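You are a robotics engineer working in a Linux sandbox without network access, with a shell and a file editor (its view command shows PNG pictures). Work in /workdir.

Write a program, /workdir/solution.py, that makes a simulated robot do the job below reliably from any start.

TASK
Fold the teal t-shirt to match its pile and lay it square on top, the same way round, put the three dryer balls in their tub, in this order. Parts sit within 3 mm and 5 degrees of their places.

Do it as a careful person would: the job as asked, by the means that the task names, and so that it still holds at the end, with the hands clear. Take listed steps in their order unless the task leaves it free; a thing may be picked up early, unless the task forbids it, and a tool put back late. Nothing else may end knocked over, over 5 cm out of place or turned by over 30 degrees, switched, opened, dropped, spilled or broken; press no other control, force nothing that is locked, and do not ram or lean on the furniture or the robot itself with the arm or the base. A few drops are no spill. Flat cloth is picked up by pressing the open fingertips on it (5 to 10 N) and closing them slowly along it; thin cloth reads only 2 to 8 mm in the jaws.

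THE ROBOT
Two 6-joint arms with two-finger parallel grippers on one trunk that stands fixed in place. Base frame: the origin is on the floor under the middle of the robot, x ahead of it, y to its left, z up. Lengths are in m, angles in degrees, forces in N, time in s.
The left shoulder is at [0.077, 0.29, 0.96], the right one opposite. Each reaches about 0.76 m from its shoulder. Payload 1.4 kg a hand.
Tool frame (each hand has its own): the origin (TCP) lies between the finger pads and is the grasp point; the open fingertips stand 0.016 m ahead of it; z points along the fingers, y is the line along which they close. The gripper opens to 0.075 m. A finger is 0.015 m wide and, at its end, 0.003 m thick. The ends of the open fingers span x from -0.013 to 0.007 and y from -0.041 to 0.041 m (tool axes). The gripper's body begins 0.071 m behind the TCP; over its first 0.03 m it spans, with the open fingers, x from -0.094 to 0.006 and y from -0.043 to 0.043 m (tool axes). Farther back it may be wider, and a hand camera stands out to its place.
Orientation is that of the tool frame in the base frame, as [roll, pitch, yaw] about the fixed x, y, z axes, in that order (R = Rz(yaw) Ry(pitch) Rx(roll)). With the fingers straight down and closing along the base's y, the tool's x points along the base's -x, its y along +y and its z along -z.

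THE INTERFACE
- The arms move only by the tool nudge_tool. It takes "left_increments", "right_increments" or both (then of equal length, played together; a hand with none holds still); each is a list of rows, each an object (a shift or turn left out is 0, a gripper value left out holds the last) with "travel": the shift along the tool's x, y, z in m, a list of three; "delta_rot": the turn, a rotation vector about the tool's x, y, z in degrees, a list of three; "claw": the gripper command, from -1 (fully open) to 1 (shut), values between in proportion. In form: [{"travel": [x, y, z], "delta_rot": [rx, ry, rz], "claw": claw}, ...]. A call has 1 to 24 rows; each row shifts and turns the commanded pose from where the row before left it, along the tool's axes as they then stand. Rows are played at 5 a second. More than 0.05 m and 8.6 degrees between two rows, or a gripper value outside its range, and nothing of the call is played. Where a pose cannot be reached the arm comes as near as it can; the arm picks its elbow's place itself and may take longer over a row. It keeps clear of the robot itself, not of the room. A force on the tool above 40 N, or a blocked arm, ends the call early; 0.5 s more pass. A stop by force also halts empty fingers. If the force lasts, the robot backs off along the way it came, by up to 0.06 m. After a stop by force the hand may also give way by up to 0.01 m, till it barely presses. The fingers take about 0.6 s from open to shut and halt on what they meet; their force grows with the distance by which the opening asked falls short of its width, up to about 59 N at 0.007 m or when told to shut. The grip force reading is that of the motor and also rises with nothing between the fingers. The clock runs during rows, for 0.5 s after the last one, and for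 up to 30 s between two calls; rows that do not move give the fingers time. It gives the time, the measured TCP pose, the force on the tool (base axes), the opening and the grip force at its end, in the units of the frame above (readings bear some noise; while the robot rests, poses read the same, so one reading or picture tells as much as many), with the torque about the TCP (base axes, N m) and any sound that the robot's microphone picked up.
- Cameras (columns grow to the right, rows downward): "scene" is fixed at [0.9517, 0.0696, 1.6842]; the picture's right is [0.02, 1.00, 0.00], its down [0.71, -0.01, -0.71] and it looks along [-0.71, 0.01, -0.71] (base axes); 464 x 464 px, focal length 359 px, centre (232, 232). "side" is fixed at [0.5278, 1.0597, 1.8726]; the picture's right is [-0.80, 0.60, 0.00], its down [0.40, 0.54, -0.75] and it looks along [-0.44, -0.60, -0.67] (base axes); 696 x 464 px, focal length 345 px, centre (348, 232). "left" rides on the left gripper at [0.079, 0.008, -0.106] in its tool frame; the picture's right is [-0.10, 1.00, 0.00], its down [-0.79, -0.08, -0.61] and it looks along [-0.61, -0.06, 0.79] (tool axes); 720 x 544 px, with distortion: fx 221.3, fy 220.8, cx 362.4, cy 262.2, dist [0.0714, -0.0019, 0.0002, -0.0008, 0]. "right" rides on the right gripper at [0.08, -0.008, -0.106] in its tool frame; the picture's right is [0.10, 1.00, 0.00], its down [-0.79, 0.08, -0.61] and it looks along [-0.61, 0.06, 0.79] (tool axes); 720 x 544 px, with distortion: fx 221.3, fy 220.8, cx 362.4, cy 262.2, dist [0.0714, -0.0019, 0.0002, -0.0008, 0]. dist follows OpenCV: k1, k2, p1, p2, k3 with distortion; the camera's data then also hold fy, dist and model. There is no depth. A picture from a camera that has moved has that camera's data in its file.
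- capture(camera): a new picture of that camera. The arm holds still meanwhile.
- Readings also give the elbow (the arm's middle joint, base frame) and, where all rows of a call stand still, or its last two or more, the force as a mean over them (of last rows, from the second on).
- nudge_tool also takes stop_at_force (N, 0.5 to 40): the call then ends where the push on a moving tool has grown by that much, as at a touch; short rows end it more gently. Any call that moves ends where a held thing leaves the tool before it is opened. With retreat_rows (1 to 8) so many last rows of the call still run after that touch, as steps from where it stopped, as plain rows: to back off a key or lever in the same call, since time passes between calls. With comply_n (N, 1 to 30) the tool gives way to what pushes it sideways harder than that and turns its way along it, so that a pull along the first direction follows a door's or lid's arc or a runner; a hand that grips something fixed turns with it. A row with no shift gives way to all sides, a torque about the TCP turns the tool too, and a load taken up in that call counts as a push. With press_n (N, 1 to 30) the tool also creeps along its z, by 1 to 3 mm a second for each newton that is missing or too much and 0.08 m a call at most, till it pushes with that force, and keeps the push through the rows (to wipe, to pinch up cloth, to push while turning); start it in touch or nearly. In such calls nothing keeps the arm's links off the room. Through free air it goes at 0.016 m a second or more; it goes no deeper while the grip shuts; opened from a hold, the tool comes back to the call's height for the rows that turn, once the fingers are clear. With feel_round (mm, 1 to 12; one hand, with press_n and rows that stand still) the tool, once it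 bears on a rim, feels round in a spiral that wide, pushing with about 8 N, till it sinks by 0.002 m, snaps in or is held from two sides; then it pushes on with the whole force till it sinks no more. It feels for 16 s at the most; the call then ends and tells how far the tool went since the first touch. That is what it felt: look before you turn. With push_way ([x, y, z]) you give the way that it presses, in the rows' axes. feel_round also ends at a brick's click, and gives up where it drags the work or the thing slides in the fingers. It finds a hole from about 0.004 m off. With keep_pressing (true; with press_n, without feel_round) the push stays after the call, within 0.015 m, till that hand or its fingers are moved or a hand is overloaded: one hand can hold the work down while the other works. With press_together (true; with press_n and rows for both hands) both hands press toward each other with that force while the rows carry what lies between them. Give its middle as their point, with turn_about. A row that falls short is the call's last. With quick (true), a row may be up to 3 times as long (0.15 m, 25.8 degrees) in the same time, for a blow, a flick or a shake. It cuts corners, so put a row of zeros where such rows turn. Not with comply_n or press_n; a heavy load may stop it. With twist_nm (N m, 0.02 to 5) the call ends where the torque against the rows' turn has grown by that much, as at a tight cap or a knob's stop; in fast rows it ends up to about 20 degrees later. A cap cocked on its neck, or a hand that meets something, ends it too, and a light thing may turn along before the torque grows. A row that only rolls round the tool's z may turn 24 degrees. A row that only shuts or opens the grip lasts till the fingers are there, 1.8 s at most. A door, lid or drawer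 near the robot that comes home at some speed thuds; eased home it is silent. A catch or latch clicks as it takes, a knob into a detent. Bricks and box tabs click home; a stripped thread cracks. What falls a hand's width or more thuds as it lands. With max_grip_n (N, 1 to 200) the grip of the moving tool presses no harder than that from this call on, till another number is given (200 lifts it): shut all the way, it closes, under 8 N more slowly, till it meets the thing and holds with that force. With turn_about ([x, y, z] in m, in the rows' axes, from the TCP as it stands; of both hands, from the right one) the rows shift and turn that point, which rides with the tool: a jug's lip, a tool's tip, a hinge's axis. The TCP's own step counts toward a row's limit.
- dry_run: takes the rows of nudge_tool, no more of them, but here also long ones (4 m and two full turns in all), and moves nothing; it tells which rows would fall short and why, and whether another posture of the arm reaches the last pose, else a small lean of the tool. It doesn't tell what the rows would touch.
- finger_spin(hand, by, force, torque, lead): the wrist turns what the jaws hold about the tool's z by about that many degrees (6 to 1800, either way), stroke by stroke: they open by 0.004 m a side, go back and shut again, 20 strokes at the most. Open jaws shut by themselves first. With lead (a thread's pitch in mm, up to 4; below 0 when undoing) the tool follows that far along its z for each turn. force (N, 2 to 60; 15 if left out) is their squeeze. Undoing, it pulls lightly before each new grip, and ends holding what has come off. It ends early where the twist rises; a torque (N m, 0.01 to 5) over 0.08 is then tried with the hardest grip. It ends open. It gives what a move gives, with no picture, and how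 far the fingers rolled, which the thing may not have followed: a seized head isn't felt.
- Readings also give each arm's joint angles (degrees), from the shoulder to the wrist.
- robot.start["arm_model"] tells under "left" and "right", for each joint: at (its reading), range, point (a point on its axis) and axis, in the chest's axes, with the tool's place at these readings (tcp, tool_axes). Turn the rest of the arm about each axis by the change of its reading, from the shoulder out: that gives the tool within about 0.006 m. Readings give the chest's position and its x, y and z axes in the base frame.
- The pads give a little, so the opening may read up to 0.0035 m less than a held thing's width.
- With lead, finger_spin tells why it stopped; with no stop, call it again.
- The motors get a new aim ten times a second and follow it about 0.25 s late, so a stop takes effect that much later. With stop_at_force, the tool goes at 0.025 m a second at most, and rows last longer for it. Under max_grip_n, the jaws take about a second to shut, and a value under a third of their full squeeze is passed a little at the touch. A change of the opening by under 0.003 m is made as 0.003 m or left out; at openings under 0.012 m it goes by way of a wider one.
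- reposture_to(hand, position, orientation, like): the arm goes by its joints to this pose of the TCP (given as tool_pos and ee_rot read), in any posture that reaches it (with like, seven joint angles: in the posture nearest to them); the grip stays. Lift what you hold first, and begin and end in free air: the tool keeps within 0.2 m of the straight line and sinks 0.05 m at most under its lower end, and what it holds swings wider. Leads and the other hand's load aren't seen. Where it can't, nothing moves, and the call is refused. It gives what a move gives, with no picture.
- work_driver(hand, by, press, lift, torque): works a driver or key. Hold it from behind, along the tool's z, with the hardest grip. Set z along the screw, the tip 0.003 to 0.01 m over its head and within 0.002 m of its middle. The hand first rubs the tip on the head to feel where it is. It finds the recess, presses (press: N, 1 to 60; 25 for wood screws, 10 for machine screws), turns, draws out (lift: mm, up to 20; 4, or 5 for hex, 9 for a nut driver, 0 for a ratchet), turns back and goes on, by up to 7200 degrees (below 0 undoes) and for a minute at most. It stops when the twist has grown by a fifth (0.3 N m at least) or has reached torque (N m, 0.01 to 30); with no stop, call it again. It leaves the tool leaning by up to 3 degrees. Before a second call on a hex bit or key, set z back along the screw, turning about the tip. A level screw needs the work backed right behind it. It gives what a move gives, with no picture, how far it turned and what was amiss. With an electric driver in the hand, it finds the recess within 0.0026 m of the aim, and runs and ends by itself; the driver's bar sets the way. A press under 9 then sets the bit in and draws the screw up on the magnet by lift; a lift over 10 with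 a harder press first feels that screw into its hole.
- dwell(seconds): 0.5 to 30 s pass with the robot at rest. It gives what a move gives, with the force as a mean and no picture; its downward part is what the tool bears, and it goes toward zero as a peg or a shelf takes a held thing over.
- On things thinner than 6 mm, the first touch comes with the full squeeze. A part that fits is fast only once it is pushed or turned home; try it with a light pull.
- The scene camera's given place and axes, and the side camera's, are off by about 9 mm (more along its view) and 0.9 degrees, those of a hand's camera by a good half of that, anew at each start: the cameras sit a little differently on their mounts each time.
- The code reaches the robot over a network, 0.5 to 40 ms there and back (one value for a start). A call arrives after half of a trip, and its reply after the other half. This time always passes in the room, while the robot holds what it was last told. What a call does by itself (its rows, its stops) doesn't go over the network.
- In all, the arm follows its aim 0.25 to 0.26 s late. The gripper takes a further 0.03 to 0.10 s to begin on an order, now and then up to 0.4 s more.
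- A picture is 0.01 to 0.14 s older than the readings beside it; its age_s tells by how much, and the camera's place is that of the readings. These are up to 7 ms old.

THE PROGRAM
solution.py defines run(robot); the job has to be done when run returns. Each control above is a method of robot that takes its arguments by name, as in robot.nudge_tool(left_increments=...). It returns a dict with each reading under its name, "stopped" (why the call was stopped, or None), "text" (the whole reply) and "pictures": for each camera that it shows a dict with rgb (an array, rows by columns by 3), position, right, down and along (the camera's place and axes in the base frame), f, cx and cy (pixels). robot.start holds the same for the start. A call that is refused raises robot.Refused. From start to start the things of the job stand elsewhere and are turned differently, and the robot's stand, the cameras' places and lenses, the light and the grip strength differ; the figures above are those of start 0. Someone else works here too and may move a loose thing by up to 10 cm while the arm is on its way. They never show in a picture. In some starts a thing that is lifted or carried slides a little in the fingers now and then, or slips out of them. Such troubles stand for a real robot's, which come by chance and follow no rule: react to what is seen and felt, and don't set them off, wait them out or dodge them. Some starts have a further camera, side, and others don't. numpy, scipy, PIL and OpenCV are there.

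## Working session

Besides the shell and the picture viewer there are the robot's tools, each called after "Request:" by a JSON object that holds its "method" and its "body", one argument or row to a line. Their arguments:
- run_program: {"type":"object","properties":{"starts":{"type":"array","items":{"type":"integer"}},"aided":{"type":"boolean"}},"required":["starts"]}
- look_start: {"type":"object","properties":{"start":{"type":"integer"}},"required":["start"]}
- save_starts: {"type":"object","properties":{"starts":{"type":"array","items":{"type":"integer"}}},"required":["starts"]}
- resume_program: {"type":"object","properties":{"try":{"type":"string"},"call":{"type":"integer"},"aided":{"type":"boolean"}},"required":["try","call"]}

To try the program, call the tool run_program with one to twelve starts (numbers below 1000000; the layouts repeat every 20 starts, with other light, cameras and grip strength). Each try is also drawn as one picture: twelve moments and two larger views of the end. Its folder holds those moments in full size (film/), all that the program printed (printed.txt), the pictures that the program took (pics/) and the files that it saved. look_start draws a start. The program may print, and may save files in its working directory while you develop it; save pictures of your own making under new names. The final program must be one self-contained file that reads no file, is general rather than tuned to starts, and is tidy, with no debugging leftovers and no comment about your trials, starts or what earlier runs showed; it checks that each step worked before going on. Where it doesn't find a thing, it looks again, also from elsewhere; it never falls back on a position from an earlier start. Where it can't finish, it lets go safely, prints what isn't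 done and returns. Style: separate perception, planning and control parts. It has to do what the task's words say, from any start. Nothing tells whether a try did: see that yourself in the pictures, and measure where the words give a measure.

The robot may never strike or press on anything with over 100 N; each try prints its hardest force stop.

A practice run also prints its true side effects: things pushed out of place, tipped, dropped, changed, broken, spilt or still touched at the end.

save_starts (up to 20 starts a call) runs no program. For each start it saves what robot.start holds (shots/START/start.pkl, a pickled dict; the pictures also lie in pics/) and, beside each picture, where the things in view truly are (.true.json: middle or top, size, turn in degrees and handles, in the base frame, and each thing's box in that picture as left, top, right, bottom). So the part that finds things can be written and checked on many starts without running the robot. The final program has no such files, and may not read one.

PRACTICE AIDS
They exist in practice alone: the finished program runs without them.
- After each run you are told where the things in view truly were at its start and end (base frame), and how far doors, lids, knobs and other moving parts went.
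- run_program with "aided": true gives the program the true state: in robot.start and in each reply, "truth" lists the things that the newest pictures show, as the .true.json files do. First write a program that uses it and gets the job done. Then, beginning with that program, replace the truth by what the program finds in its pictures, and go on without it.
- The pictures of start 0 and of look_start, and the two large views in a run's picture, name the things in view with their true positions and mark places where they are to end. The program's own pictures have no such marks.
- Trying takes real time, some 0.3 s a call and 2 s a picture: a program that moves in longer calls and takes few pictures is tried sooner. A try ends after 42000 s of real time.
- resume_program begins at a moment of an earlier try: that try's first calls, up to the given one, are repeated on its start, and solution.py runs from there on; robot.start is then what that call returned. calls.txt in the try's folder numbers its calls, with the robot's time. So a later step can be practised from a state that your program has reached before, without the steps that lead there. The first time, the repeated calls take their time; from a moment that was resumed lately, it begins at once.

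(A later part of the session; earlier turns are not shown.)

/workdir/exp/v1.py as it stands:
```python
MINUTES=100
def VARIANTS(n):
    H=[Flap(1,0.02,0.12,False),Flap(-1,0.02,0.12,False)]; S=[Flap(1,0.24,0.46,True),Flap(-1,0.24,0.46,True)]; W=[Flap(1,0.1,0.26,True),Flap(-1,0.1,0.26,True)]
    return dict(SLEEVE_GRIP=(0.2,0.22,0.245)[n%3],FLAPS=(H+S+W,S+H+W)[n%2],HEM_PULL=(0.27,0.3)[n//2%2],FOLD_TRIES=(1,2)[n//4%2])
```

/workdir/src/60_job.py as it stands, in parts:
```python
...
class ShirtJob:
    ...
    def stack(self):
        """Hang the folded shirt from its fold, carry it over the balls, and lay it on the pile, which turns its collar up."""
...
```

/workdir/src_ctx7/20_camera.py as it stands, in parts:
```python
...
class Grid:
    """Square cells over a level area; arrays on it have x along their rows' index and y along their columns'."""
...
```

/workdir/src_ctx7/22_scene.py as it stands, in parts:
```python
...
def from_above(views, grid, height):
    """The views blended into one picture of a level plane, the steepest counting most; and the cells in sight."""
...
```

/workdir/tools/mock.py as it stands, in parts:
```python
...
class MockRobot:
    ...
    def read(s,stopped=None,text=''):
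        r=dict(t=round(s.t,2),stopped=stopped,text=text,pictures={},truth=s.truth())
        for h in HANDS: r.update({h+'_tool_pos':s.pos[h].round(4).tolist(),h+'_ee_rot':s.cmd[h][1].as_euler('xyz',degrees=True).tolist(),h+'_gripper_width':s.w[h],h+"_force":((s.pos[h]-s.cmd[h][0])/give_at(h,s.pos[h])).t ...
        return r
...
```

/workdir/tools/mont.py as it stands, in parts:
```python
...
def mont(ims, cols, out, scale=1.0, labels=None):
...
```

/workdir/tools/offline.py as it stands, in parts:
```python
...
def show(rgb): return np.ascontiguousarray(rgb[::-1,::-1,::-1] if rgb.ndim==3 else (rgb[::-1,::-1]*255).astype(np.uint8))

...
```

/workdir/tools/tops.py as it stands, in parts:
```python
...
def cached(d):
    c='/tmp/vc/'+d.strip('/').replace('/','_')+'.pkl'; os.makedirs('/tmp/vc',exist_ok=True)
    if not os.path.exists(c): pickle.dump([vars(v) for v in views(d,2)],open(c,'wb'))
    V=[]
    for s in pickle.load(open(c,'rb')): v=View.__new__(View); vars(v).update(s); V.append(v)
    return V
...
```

```bash
cd /workdir; ls runs runs/009* runs/013* | head -120; ls view | tail -30; cat tools/tops.py
```

```text
runs:
002_start1
003_start0
005_start0
005_start1
005_start10
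005_start13
005_start14
005_start15
005_start17
005_start2
005_start4
005_start5
005_start6
005_start8
006_start0
006_start1
006_start2
006_start3
006_start7
006_start9
007_start11
007_start14
008_start0
008_start1
008_start10
008_start11
008_start2
008_start3
008_start4
008_start5
008_start6
008_start7
008_start8
008_start9
009_start0
009_start1
009_start13
009_start16
009_start2
009_start3
009_start4
009_start5
009_start6
009_start7
009_start8
009_start9
010_start0
010_start1
010_start10
010_start11
010_start2
010_start3
010_start4
010_start5
010_start6
010_start7
010_start8
010_start9
011_start0
012_start8
013_start0
013_start11
013_start20
013_start24
013_start26
013_start28
013_start29
013_start4
013_start6
013_start7
013_start8
013_start9

runs/009_start0:
calls.txt
film
film.png
log.pkl
notes.txt
pics
printed.txt
solution.py

runs/009_start1:
calls.txt
film
film.png
log.pkl
notes.txt
pics
printed.txt
solution.py

runs/009_start13:
calls.txt
film
film.png
log.pkl
notes.txt
pics
printed.txt
solution.py

runs/009_start16:
calls.txt
film
film.png
log.pkl
notes.txt
pics
printed.txt
solution.py

runs/009_start2:
calls.txt
film
film.png
log.pkl
notes.txt
a.png
a10.png
a4.png
all.png
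b.png
e6.png
m0.png
m1.png
m10.png
m11.png
m2.png
m20.png
m24.png
m26.png
m28.png
m29.png
m3.png
m4.png
m5.png
m6.png
m7.png
m8.png
m9.png
p.png
s.png
t1.png
t6.png
t7.png
t8.png
"tops.py out.png ncols scale [step,step] dir [dir..]: every changed look at the shirt, from above, truth marked"
import sys
exec(open('/workdir/tools/offline.py').read())
STEPS=('open_up','lay_flat','draw_up','measure','fold_sides','spread_out','fold_sleeves','fold_hem','fold_across','stack','check_stack','fetch')
def cached(d):
    c='/tmp/vc/'+d.strip('/').replace('/','_')+'.pkl'; os.makedirs('/tmp/vc',exist_ok=True)
    if not os.path.exists(c): pickle.dump([vars(v) for v in views(d,2)],open(c,'wb'))
    V=[]
    for s in pickle.load(open(c,'rb')): v=View.__new__(View); vars(v).update(s); V.append(v)
    return V
def shirt_truth(v):
    t=[x for x in (v.truth or []) if x['name']=='teal t-shirt']; return np.array(t[0]['own_corners']+[t[0]['neck']]) if t else None
def looks(d,hand='left'):
    V=cached(d); out=[]; last=None
    W=[v for v in V if 'find' in v.stack and v.hand==hand]; i=0
    while i+1<len(W):
        a,b=W[i],W[i+1]
        if b.n-a.n>3: i+=1; continue
        i+=2; P=shirt_truth(b)
        if P is not None and last is not None and abs(P-last).max()<0.004: continue
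        last=P; out.append((a,b,P))
    return out
def top(vs,P,g,h=0.744):
    im=show(from_above(vs,g,h)[0])
    if P is not None:
        for p,s in zip(P,'HHSSN'):
            r,c=np.array(g.shape)-1-g.cell(p); cv2.circle(im,(int(c),int(r)),2,(0,0,255),-1); cv2.putText(im,s,(int(c)+3,int(r)-3),0,0.4,(0,0,255),1)
    return im
if __name__=='__main__':
    g=Grid((0.14,-0.12),(0.74,0.62),0.002); ims=[]; L=[]; A=sys.argv[4:]; want=None
    if not os.path.isdir(A[0]): want=A.pop(0).split(',')
    for d in A:
        for a,b,P in looks(d)[1:]:
            st=[s for s in a.stack if s in STEPS][-1:] or ['?']
            if want and st[0] not in want: continue
            ims.append(top([a,b],P,g)); L.append(f"{d.split('start')[1]} n{a.n} {st[0]}")
    mont(ims,int(sys.argv[2]),sys.argv[1],float(sys.argv[3]),L)
```

```bash
cd /workdir; cat /tmp/v1.py; ls /tmp/vc | head -50; python tools/tops.py view/a.png 6 0.8 fold_across,stack runs/009_start0 runs/009_start1 runs/009_start2 runs/009_start3 runs/009_start4 runs/009_start5 runs/009_start6 runs/009_start7 runs/009_start8 runs/009_start9 2>&1 | tail -3; ls runs/009_start6/film
```

```text
__name__='x'
exec(open('/workdir/tools/tops.py').read())
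ims=[];L=[]
g=Grid((0.2,-0.58),(0.6,-0.18),0.001)
for n in (6,7,9):
    V=cached(f'runs/010_start{n}')
    W=[v for v in V if 'check_stack' in v.stack and v.hand=='right']
    P=[v for v in V if 'look_at_pile' in v.stack]
    ims+= [show(from_above(P[-2:],g,0.781)[0]),show(from_above(W[:2],g,0.81)[0])]; L+=[f'{n} pile',f'{n} stack']
    for v in W[:2]: ims.append(cv2.resize(np.ascontiguousarray(v.rgb[::-1,::-1,::-1][144:544,160:560]),(400,400))); L.append('raw')
mont(ims,4,'view/a.png',1.0,L)
runs_009_start0.pkl
runs_009_start1.pkl
runs_009_start13.pkl
runs_009_start16.pkl
runs_009_start2.pkl
runs_009_start3.pkl
runs_009_start4.pkl
runs_009_start5.pkl
runs_009_start6.pkl
runs_009_start7.pkl
runs_009_start8.pkl
runs_009_start9.pkl
runs_010_start0.pkl
runs_010_start1.pkl
runs_010_start10.pkl
runs_010_start11.pkl
runs_010_start2.pkl
runs_010_start3.pkl
runs_010_start4.pkl
runs_010_start5.pkl
runs_010_start6.pkl
runs_010_start7.pkl
runs_010_start8.pkl
runs_010_start9.pkl
runs_013_start0.pkl
runs_013_start11.pkl
runs_013_start20.pkl
runs_013_start24.pkl
runs_013_start26.pkl
runs_013_start28.pkl
runs_013_start29.pkl
runs_013_start4.pkl
runs_013_start6.pkl
runs_013_start7.pkl
runs_013_start8.pkl
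runs_013_start9.pkl
00_0s.png
01_24s.png
02_47s.png
03_60s.png
04_83s.png
05_104s.png
06_131s.png
07_166s.png
08_206s.png
09_221s.png
10_271s.png
11_322s.png
```

View /workdir/runs/009_start6/film.png

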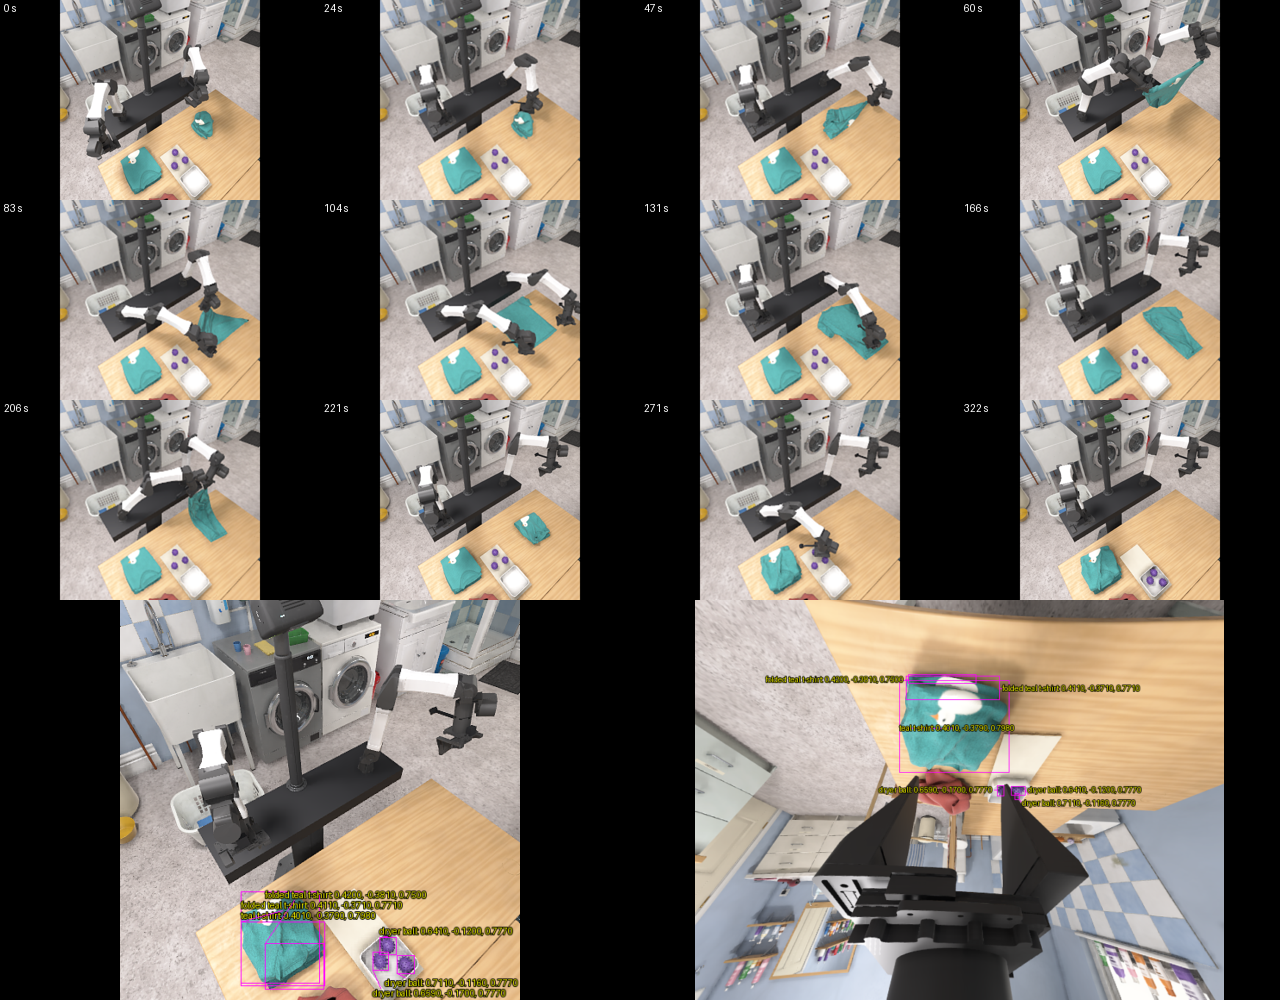

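View /workdir/view/a.png

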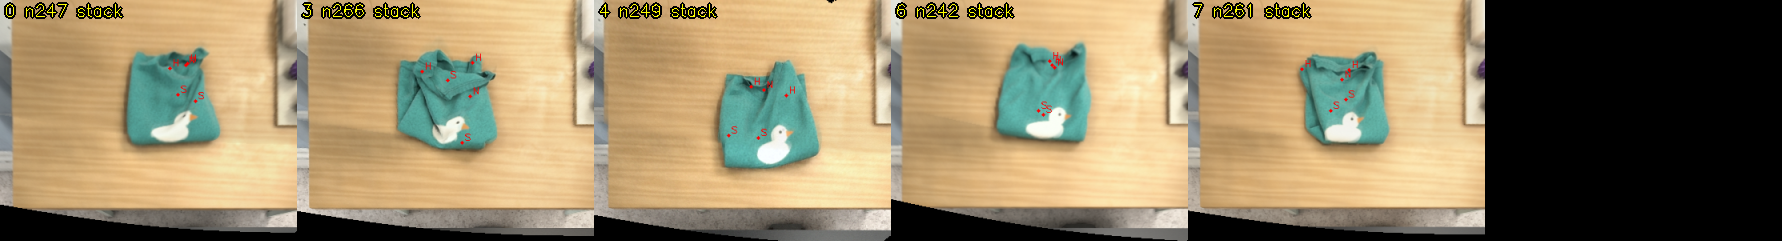

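```bash
cd /workdir; cat > /tmp/v2.py <<'E'
__name__='x'
exec(open('/workdir/tools/tops.py').read())
ims=[];L=[]
g=Grid((0.2,-0.58),(0.6,-0.18),0.001)
import glob
for d in sorted(glob.glob('runs/009_*'))+sorted(glob.glob('runs/010_*'))+sorted(glob.glob('runs/013_*')):
    V=cached(d)
    W=[v for v in V if 'check_stack' in v.stack and v.hand=='right']
    if len(W)<2: continue
    P=[v for v in V if 'look_at_pile' in v.stack]
    if not ims: ims+=[show(from_above(P[-2:],g,0.781)[0])]; L+=['pile']
    ims+= [show(from_above(W[:2],g,0.81)[0])]; L+=[d[5:]]
mont(ims,4,'view/b.png',0.9,L)
E
python /tmp/v2.py
```

```text
(no output)
```

View /workdir/view/b.png

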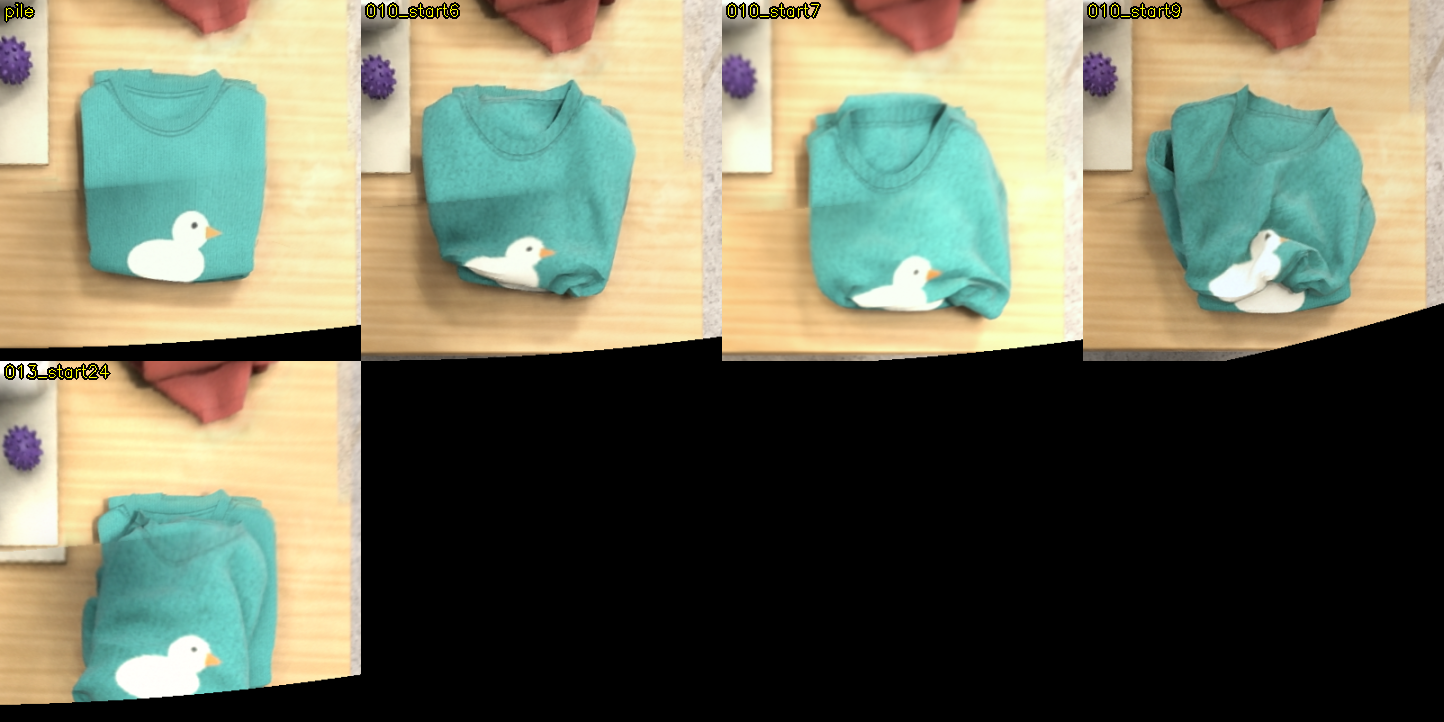

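```bash
cd /workdir; for d in runs/009_start{0,3,4,6,7} runs/010_start{6,7,9}; do echo $d; grep -E '== (measure|fold_across|stack|check_stack|fold_hem|fold_sides)' $d/notes.txt | sed -E 's/^[0-9]+ t=[0-9]+ //; s/\(\[\[.*\]\], //' | tr '\n' ';'; echo; done; grep -E '== (fold_across)' -A14 runs/009_start6/notes.txt | cut -c1-420; grep -E '== balls' runs/009_start6/notes.txt runs/010_start{6,7}/notes.txt| cut -c1-1200
```

```text
runs/009_start0
== measure min 54 0.785);== fold_sides min 55 0.785);== fold_across min 76 0.787);== stack min 91 0.787);== stack min 93 0.787);
runs/009_start3
== measure min 45 0.764);== fold_sides min 46 0.764);== fold_across min 82 0.792);== stack min 95 0.814);
runs/009_start4
== measure min 55 0.764);== fold_sides min 55 0.764);== fold_across min 79 0.776);== stack min 93 0.79);
runs/009_start6
== measure min 45 0.77);== fold_sides min 45 0.77);== fold_across min 65 0.782);== stack min 80 0.789);== check_stack min 100 0.828);
runs/009_start7
== measure min 58 0.771);== fold_sides min 58 0.771);== fold_across min 85 0.785);== stack min 99 0.795);
runs/010_start6
== measure min 49 0.77);== fold_hem min 66 0.776);== fold_across min 72 0.774);== stack min 83 0.8);== check_stack min 96 0.83);
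runs/010_start7
== measure min 49 0.766);== fold_hem min 59 0.772);== fold_across min 66 0.774);== stack min 77 0.8);== check_stack min 90 0.833);
runs/010_start9
== measure min 47 0.773);== fold_hem min 59 0.786);== fold_across min 66 0.786);== stack min 76 0.798);== check_stack min 88 0.844);
203 t=186 == fold_across min 65 ([[713, 212, 760], [699, 199, 761], [383, 189, 745], [392, 226, 755], [252, 218, 742]], 0.782)
209 t=191   body Box([0.484, 0.205] hd 178.0 L 0.481 W 0.356) Box([0.49, 0.211] hd 178.0 L 0.471 W 0.190)
209 t=191   box Box([0.49, 0.211] hd 178.0 L 0.471 W 0.190) match 0.92
215 t=196   closer left [0.288, 0.298] [-6.0, -2.0]
216 t=196   closer right [0.262, 0.14] [2.0, 12.0]
218 t=204   held {'left': [0.316, 0.298], 'right': [0.274, 0.148]} [(0.0057, 15, -90), (0.0054, 22, 82)] ([[711, 211, 760], [697, 197, 761], [379, 191, 745], [389, 227, 755], [280, 222, 743]], 0.782)
225 t=207   hem -0.288 [0.581, 0.218] ([[565, 224, 758], [553, 216, 758], [310, 207, 876], [341, 244, 877], [279, 222, 975]], 0.995)
227 t=210   carried {'left': [0.369, 0.297, 0.918], 'right': [0.364, 0.154, 0.918]} {'left': [0.571, 0.29, 0.77], 'right': [0.566, 0.147, 0.77]} [0.0027, 0.0035]
229 t=213   let go ([[589, 225, 756], [578, 218, 757], [454, 241, 750], [465, 253, 753], [572, 212, 761]], 0.789)
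229 t=213 == stack min 80 ([[589, 225, 756], [578, 218, 757], [454, 241, 750], [465, 253, 753], [572, 212, 761]], 0.789)
239 t=221   pile Box([0.407, -0.374] hd -3.6 L 0.227 W 0.201)
245 t=226   box Box([0.502, 0.236] hd -5.0 L 0.226 W 0.213) match 0.90
251 t=231   closer left [0.398, 0.326] [-6.0, -2.0]
252 t=231   closer right [0.384, 0.166] [-2.0, 8.0]
254 t=238   held {'left': [0.42, 0.327], 'right': [0.404, 0.182]} [(0.0073, 15, -90), (0.0073, 31, 83)] ([[589, 226, 756], [578, 220, 757], [455, 243, 750], [466, 255, 753], [572, 212, 763]], 0.788)
runs/009_start6/notes.txt:267 t=257 == balls [{'name': 'teal t-shirt', 'centre': [0.401, -0.379, 0.798], 'corners': [[0.33, -0.256, 0.795], [0.292, -0.45, 0.801], [0.497, -0.487, 0.8], [0.519, -0.299, 0.798]], 'top_z': 0.828, 'own_corners': [[0.497, -0.407, 0.791], [0.504, -0.422, 0.789], [0.391, -0.368, 0.803], [0.396, -0.363, 0.793]], 'lies_open': 0.26, 'neck': [0.525, -0.395, 0.783]}]
runs/010_start6/notes.txt:285 t=252 == balls [{'name': 'teal t-shirt', 'centre': [0.395, -0.365, 0.799], 'corners': [[0.318, -0.264, 0.798], [0.283, -0.449, 0.787], [0.477, -0.483, 0.792], [0.485, -0.249, 0.794]], 'top_z': 0.83, 'own_corners': [[0.378, -0.328, 0.783], [0.487, -0.464, 0.795], [0.42, -0.432, 0.819], [0.442, -0.374, 0.79]], 'lies_open': 0.25, 'neck': [0.49, -0.35, 0.811]}]
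runs/010_start7/notes.txt:272 t=238 == balls [{'name': 'teal t-shirt', 'centre': [0.369, -0.391, 0.796], 'corners': [[0.281, -0.285, 0.798], [0.256, -0.496, 0.785], [0.489, -0.452, 0.783], [0.488, -0.316, 0.813]], 'top_z': 0.833, 'own_corners': [[0.457, -0.387, 0.783], [0.461, -0.46, 0.783], [0.391, -0.444, 0.796], [0.363, -0.431, 0.798]], 'lies_open': 0.28, 'neck': [0.473, -0.369, 0.82]}]
```

```bash
cd /workdir; cat > /tmp/v3.py <<'E'
__name__='x'
exec(open('/workdir/tools/tops.py').read())
ims=[];L=[]
g=Grid((0.22,-0.56),(0.58,-0.2),0.0008)
for d in ('runs/009_start6','runs/010_start6','runs/010_start7'):
    V=cached(d)
    W=[v for v in V if v.hand=='right' and 'find' in v.stack][-2:]
    print(d,[(v.n,v.stack[-4:]) for v in W])
    for v in W: ims+= [show(from_above([v],g,0.81)[0])]; L+=[d[5:]]
mont(ims,3,'view/b.png',0.9,L)
E
python /tmp/v3.py; ls runs/009_start6/pics | tail -30
```

```text
runs/009_start6 [(337, ['look', 'find', 'look', 'shoot']), (340, ['look', 'find', 'look', 'shoot'])]
runs/010_start6 [(354, ['look', 'find', 'look', 'shoot']), (357, ['look', 'find', 'look', 'shoot'])]
runs/010_start7 [(341, ['look', 'find', 'look', 'shoot']), (344, ['look', 'find', 'look', 'shoot'])]
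303_right.json
303_right.png
306_right.json
306_right.png
309_right.json
309_right.png
313_right.json
313_right.png
325_right.json
325_right.png
328_right.json
328_right.png
331_right.json
331_right.png
336_right.json
336_right.png
347_right.json
347_right.png
351_right.json
351_right.png
354_right.json
354_right.png
358_right.json
358_right.png
370_right.json
370_right.png
373_right.json
373_right.png
376_right.json
376_right.png
```

View /workdir/view/b.png

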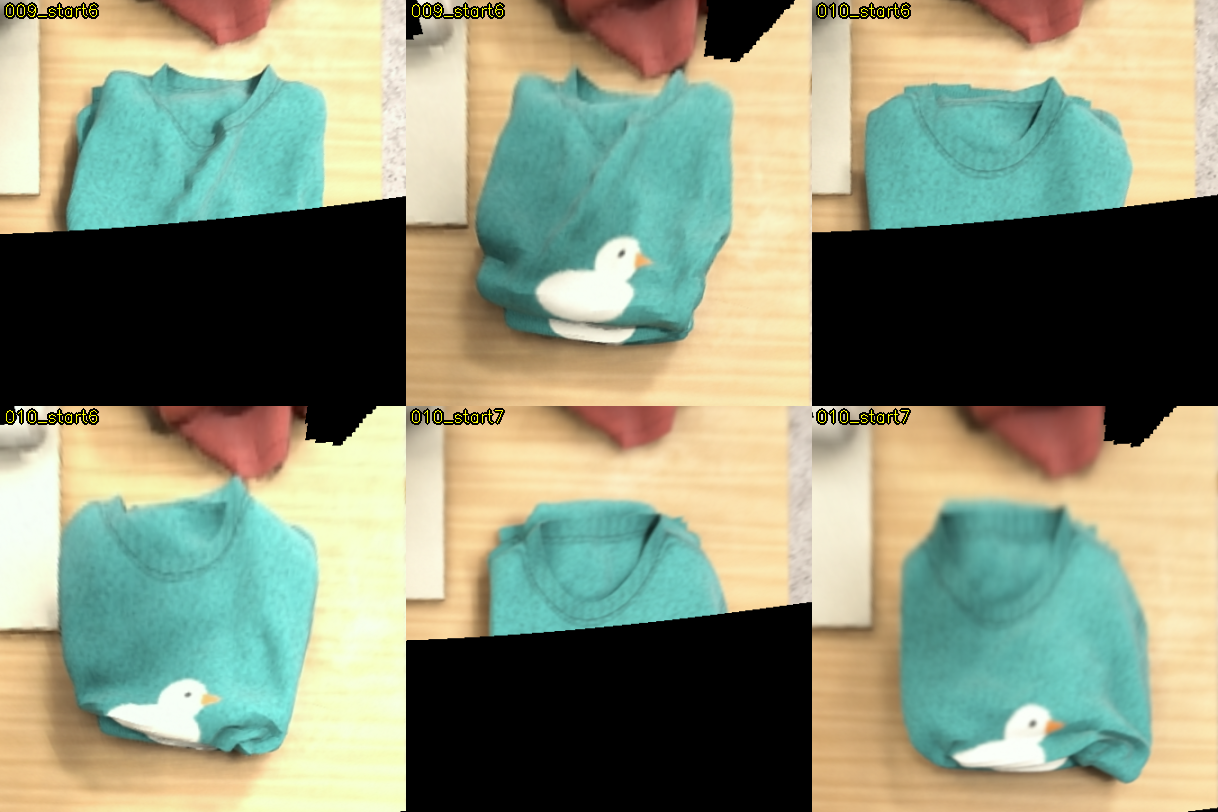

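```bash
cd /workdir; for n in 0 3 4 6 7; do echo "--$n"; grep -E '== (fold_across)' -A12 runs/009_start$n/notes.txt | grep -E 'held|hem |carried|let go|box' | sed -E 's/^[0-9]+ t=[0-9]+ +//; s/.left.: //g; s/.right.: //g' | cut -c1-260; done; for n in 0 1 2 3 4 5 6 7 8 9 10 11; do echo -n "$n: "; grep -E '==|PRINT' runs/010_start$n/notes.txt | sed -E 's/^[0-9]+ t=[0-9]+ //; s/ \(\[\[.*//; s/== //; s/ min /@/; s/\[\{.*//; s/PRINT //; s/starting over: the (shirt )?/SO:/' | tr '\n' ';' | cut -c1-400; echo; done
```

```text
--0
box Box([0.501, 0.18] hd -177.3 L 0.461 W 0.203) match 0.89
held {[0.305, 0.248], [0.295, 0.097]} [(0.0046, 15, -83), (0.0031, 26, 90)] ([[705, 189, 748], [719, 148, 763], [372, 115, 748], [377, 170, 755], [288, 137, 754]], 0.787)
hem -0.269 [0.568, 0.198] ([[537, 186, 746], [548, 144, 763], [318, 124, 927], [295, 172, 934], [279, 138, 1009]], 1.029)
carried {[0.36, 0.253, 0.927], [0.366, 0.123, 0.927]} {[0.572, 0.263, 0.77], [0.579, 0.133, 0.77]} [0.0041, 0.0031]
let go ([[570, 197, 745], [583, 151, 757], [488, 133, 765], [505, 177, 766], [578, 156, 778]], 0.787)
box Box([0.489, 0.198] hd 6.0 L 0.221 W 0.210) match 0.88
--3
box Box([0.5, 0.23] hd -178.0 L 0.475 W 0.200) match 0.93
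held {[0.33, 0.303], [0.29, 0.139]} [(0.0061, 14, -82), (0.002, 21, 88)] ([[701, 288, 749], [740, 168, 760], [392, 238, 757], [375, 232, 773], [270, 194, 742]], 0.791)
hem -0.265 [0.572, 0.24] ([[548, 302, 748], [563, 178, 761], [341, 218, 793], [331, 233, 945], [277, 188, 959]], 1.012)
carried {[0.348, 0.308, 0.909], [0.353, 0.158, 0.909]} {[0.54, 0.314, 0.771], [0.545, 0.164, 0.771]} [0.0041, 0.002]
let go ([[562, 308, 748], [584, 182, 761], [384, 208, 767], [539, 244, 751], [499, 188, 777]], 0.814)
box Box([0.482, 0.248] hd 0.0 L 0.227 W 0.231) match 0.86
--4
box Box([0.495, 0.183] hd -176.3 L 0.475 W 0.208) match 0.91
held {[0.296, 0.247], [0.275, 0.1]} [(0.0025, 15, -82), (0.0045, 26, 90)] ([[716, 227, 758], [668, 146, 763], [407, 213, 754], [399, 154, 769], [273, 188, 743]], 0.775)
hem -0.245 [0.532, 0.193] ([[507, 228, 756], [478, 131, 763], [303, 215, 900], [327, 294, 858], [269, 188, 1019]], 1.05)
carried {[0.305, 0.25, 0.926], [0.314, 0.108, 0.926]} {[0.515, 0.263, 0.771], [0.524, 0.121, 0.771]} [0.0025, 0.0042]
let go ([[525, 229, 749], [502, 140, 755], [396, 211, 745], [402, 285, 761], [515, 195, 765]], 0.79)
box Box([0.441, 0.192] hd 8.0 L 0.237 W 0.226) match 0.88
--6
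box Box([0.49, 0.211] hd 178.0 L 0.471 W 0.190) match 0.92
held {[0.316, 0.298], [0.274, 0.148]} [(0.0057, 15, -90), (0.0054, 22, 82)] ([[711, 211, 760], [697, 197, 761], [379, 191, 745], [389, 227, 755], [280, 222, 743]], 0.782)
hem -0.288 [0.581, 0.218] ([[565, 224, 758], [553, 216, 758], [310, 207, 876], [341, 244, 877], [279, 222, 975]], 0.995)
carried {[0.369, 0.297, 0.918], [0.364, 0.154, 0.918]} {[0.571, 0.29, 0.77], [0.566, 0.147, 0.77]} [0.0027, 0.0035]
let go ([[589, 225, 756], [578, 218, 757], [454, 241, 750], [465, 253, 753], [572, 212, 761]], 0.789)
box Box([0.502, 0.236] hd -5.0 L 0.226 W 0.213) match 0.90
--7
box Box([0.476, 0.219] hd -178.0 L 0.479 W 0.197) match 0.93
held {[0.279, 0.29], [0.271, 0.138]} [(0.0034, 15, -82), (0.0057, 26, -270)] ([[682, 339, 752], [684, 213, 755], [353, 229, 745], [325, 205, 769], [262, 222, 745]], 0.785)
hem -0.304 [0.575, 0.234] ([[547, 332, 751], [540, 207, 755], [279, 237, 895], [320, 180, 913], [256, 227, 985]], 1.0)
carried {[0.349, 0.291, 0.917], [0.353, 0.161, 0.917]} {[0.551, 0.298, 0.769], [0.555, 0.168, 0.769]} [0.003, 0.0053]
let go ([[570, 335, 744], [566, 219, 751], [464, 265, 774], [493, 226, 745], [542, 236, 770]], 0.795)
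box Box([0.488, 0.228] hd 1.0 L 0.214 W 0.195) match 0.91
0: open_up@1;spread_out@32;spread_out@47;measure@60;fold_sleeves@60;fold_hem@79;fold_hem: the left hand gets no cloth between its fingers;fold_hem@86;fold_across@99;fold_across: the left hand cannot get at the shirt;SO:step does not come off;open_up@100;spread_out@118;

1: open_up@1;spread_out@25;spread_out@39;measure@52;fold_sleeves@53;fold_hem@67;fold_hem: the left hand gets no cloth between its fingers;fold_hem@71;fold_hem: the left hand gets no cloth between its fingers;fold_hem@75;fold_hem: the left hand gets no cloth between its fingers;SO:step does not come off;open_up@79;spread_out@101;spread_out@110;SO:would come to lie front up;open_up@110;

2: open_up@1;spread_out@31;spread_out@44;spread_out@59;measure@71;fold_sleeves@72;fold_hem@84;fold_across@93;stack@99;stack: the right hand gets no cloth between its fingers;stack@114;stack: the right hand cannot get at the shirt;SO:step does not come off;open_up@114;

3: open_up@1;spread_out@27;SO:does not come open;open_up@28;spread_out@50;spread_out@60;SO:would come to lie front up;open_up@60;spread_out@78;SO:does not come open;open_up@78;spread_out@94;spread_out@101;SO:would come to lie front up;open_up@101;

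4: open_up@1;spread_out@25;spread_out@36;measure@48;spread_out@49;spread_out@64;measure@73;fold_sleeves@74;fold_hem@86;fold_hem: the left hand gets no cloth between its fingers;fold_hem@89;fold_hem: the left hand gets no cloth between its fingers;fold_hem@93;fold_hem: the left hand gets no cloth between its fingers;SO:step does not come off;open_up@97;spread_out@116;

5: open_up@1;spread_out@25;spread_out@39;SO:does not come open;open_up@39;spread_out@73;SO:does not come open;open_up@74;spread_out@90;spread_out@99;SO:does not come open;open_up@100;spread_out@113;

6: open_up@1;spread_out@27;measure@49;fold_sleeves@49;fold_hem@66;fold_across@72;stack@83;check_stack@96;balls ;Done: the shirt lies on its pile and the balls are in their tub.;

7: open_up@1;spread_out@27;measure@49;fold_sleeves@50;fold_hem@59;fold_across@66;stack@77;check_stack@90;balls ;Done: the shirt lies on its pile and the balls are in their tub.;

8: open_up@1;spread_out@27;spread_out@41;measure@54;fold_sleeves@54;fold_hem@70;fold_hem: the left hand gets no cloth between its fingers;fold_hem@74;fold_hem: the left hand gets no cloth between its fingers;fold_hem@79;fold_hem: the left hand gets no cloth between its fingers;SO:step does not come off;open_up@84;spread_out@105;spread_out@112;SO:would come to lie front up;open_up@112;

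9: open_up@1;spread_out@24;spread_out@35;measure@47;fold_sleeves@47;fold_hem@59;fold_across@66;stack@76;check_stack@88;balls ;Done: the shirt lies on its pile and the balls are in their tub.;

10: open_up@1;spread_out@24;starting over: not flat;open_up@39;spread_out@59;starting over: not flat;open_up@72;spread_out@88;starting over: not flat;open_up@96;spread_out@110;starting over: no sleeves;open_up@110;

11: open_up@1;open_up: stopped in row 1 (left hand): the held thing left the tool; the commanded pose is now the measured one;open_up@6;spread_out@30;starting over: not flat;open_up@49;open_up: a hand fell short of its aim;open_up@76;spread_out@96;starting over: not flat;open_up@106;spread_out@117;
```

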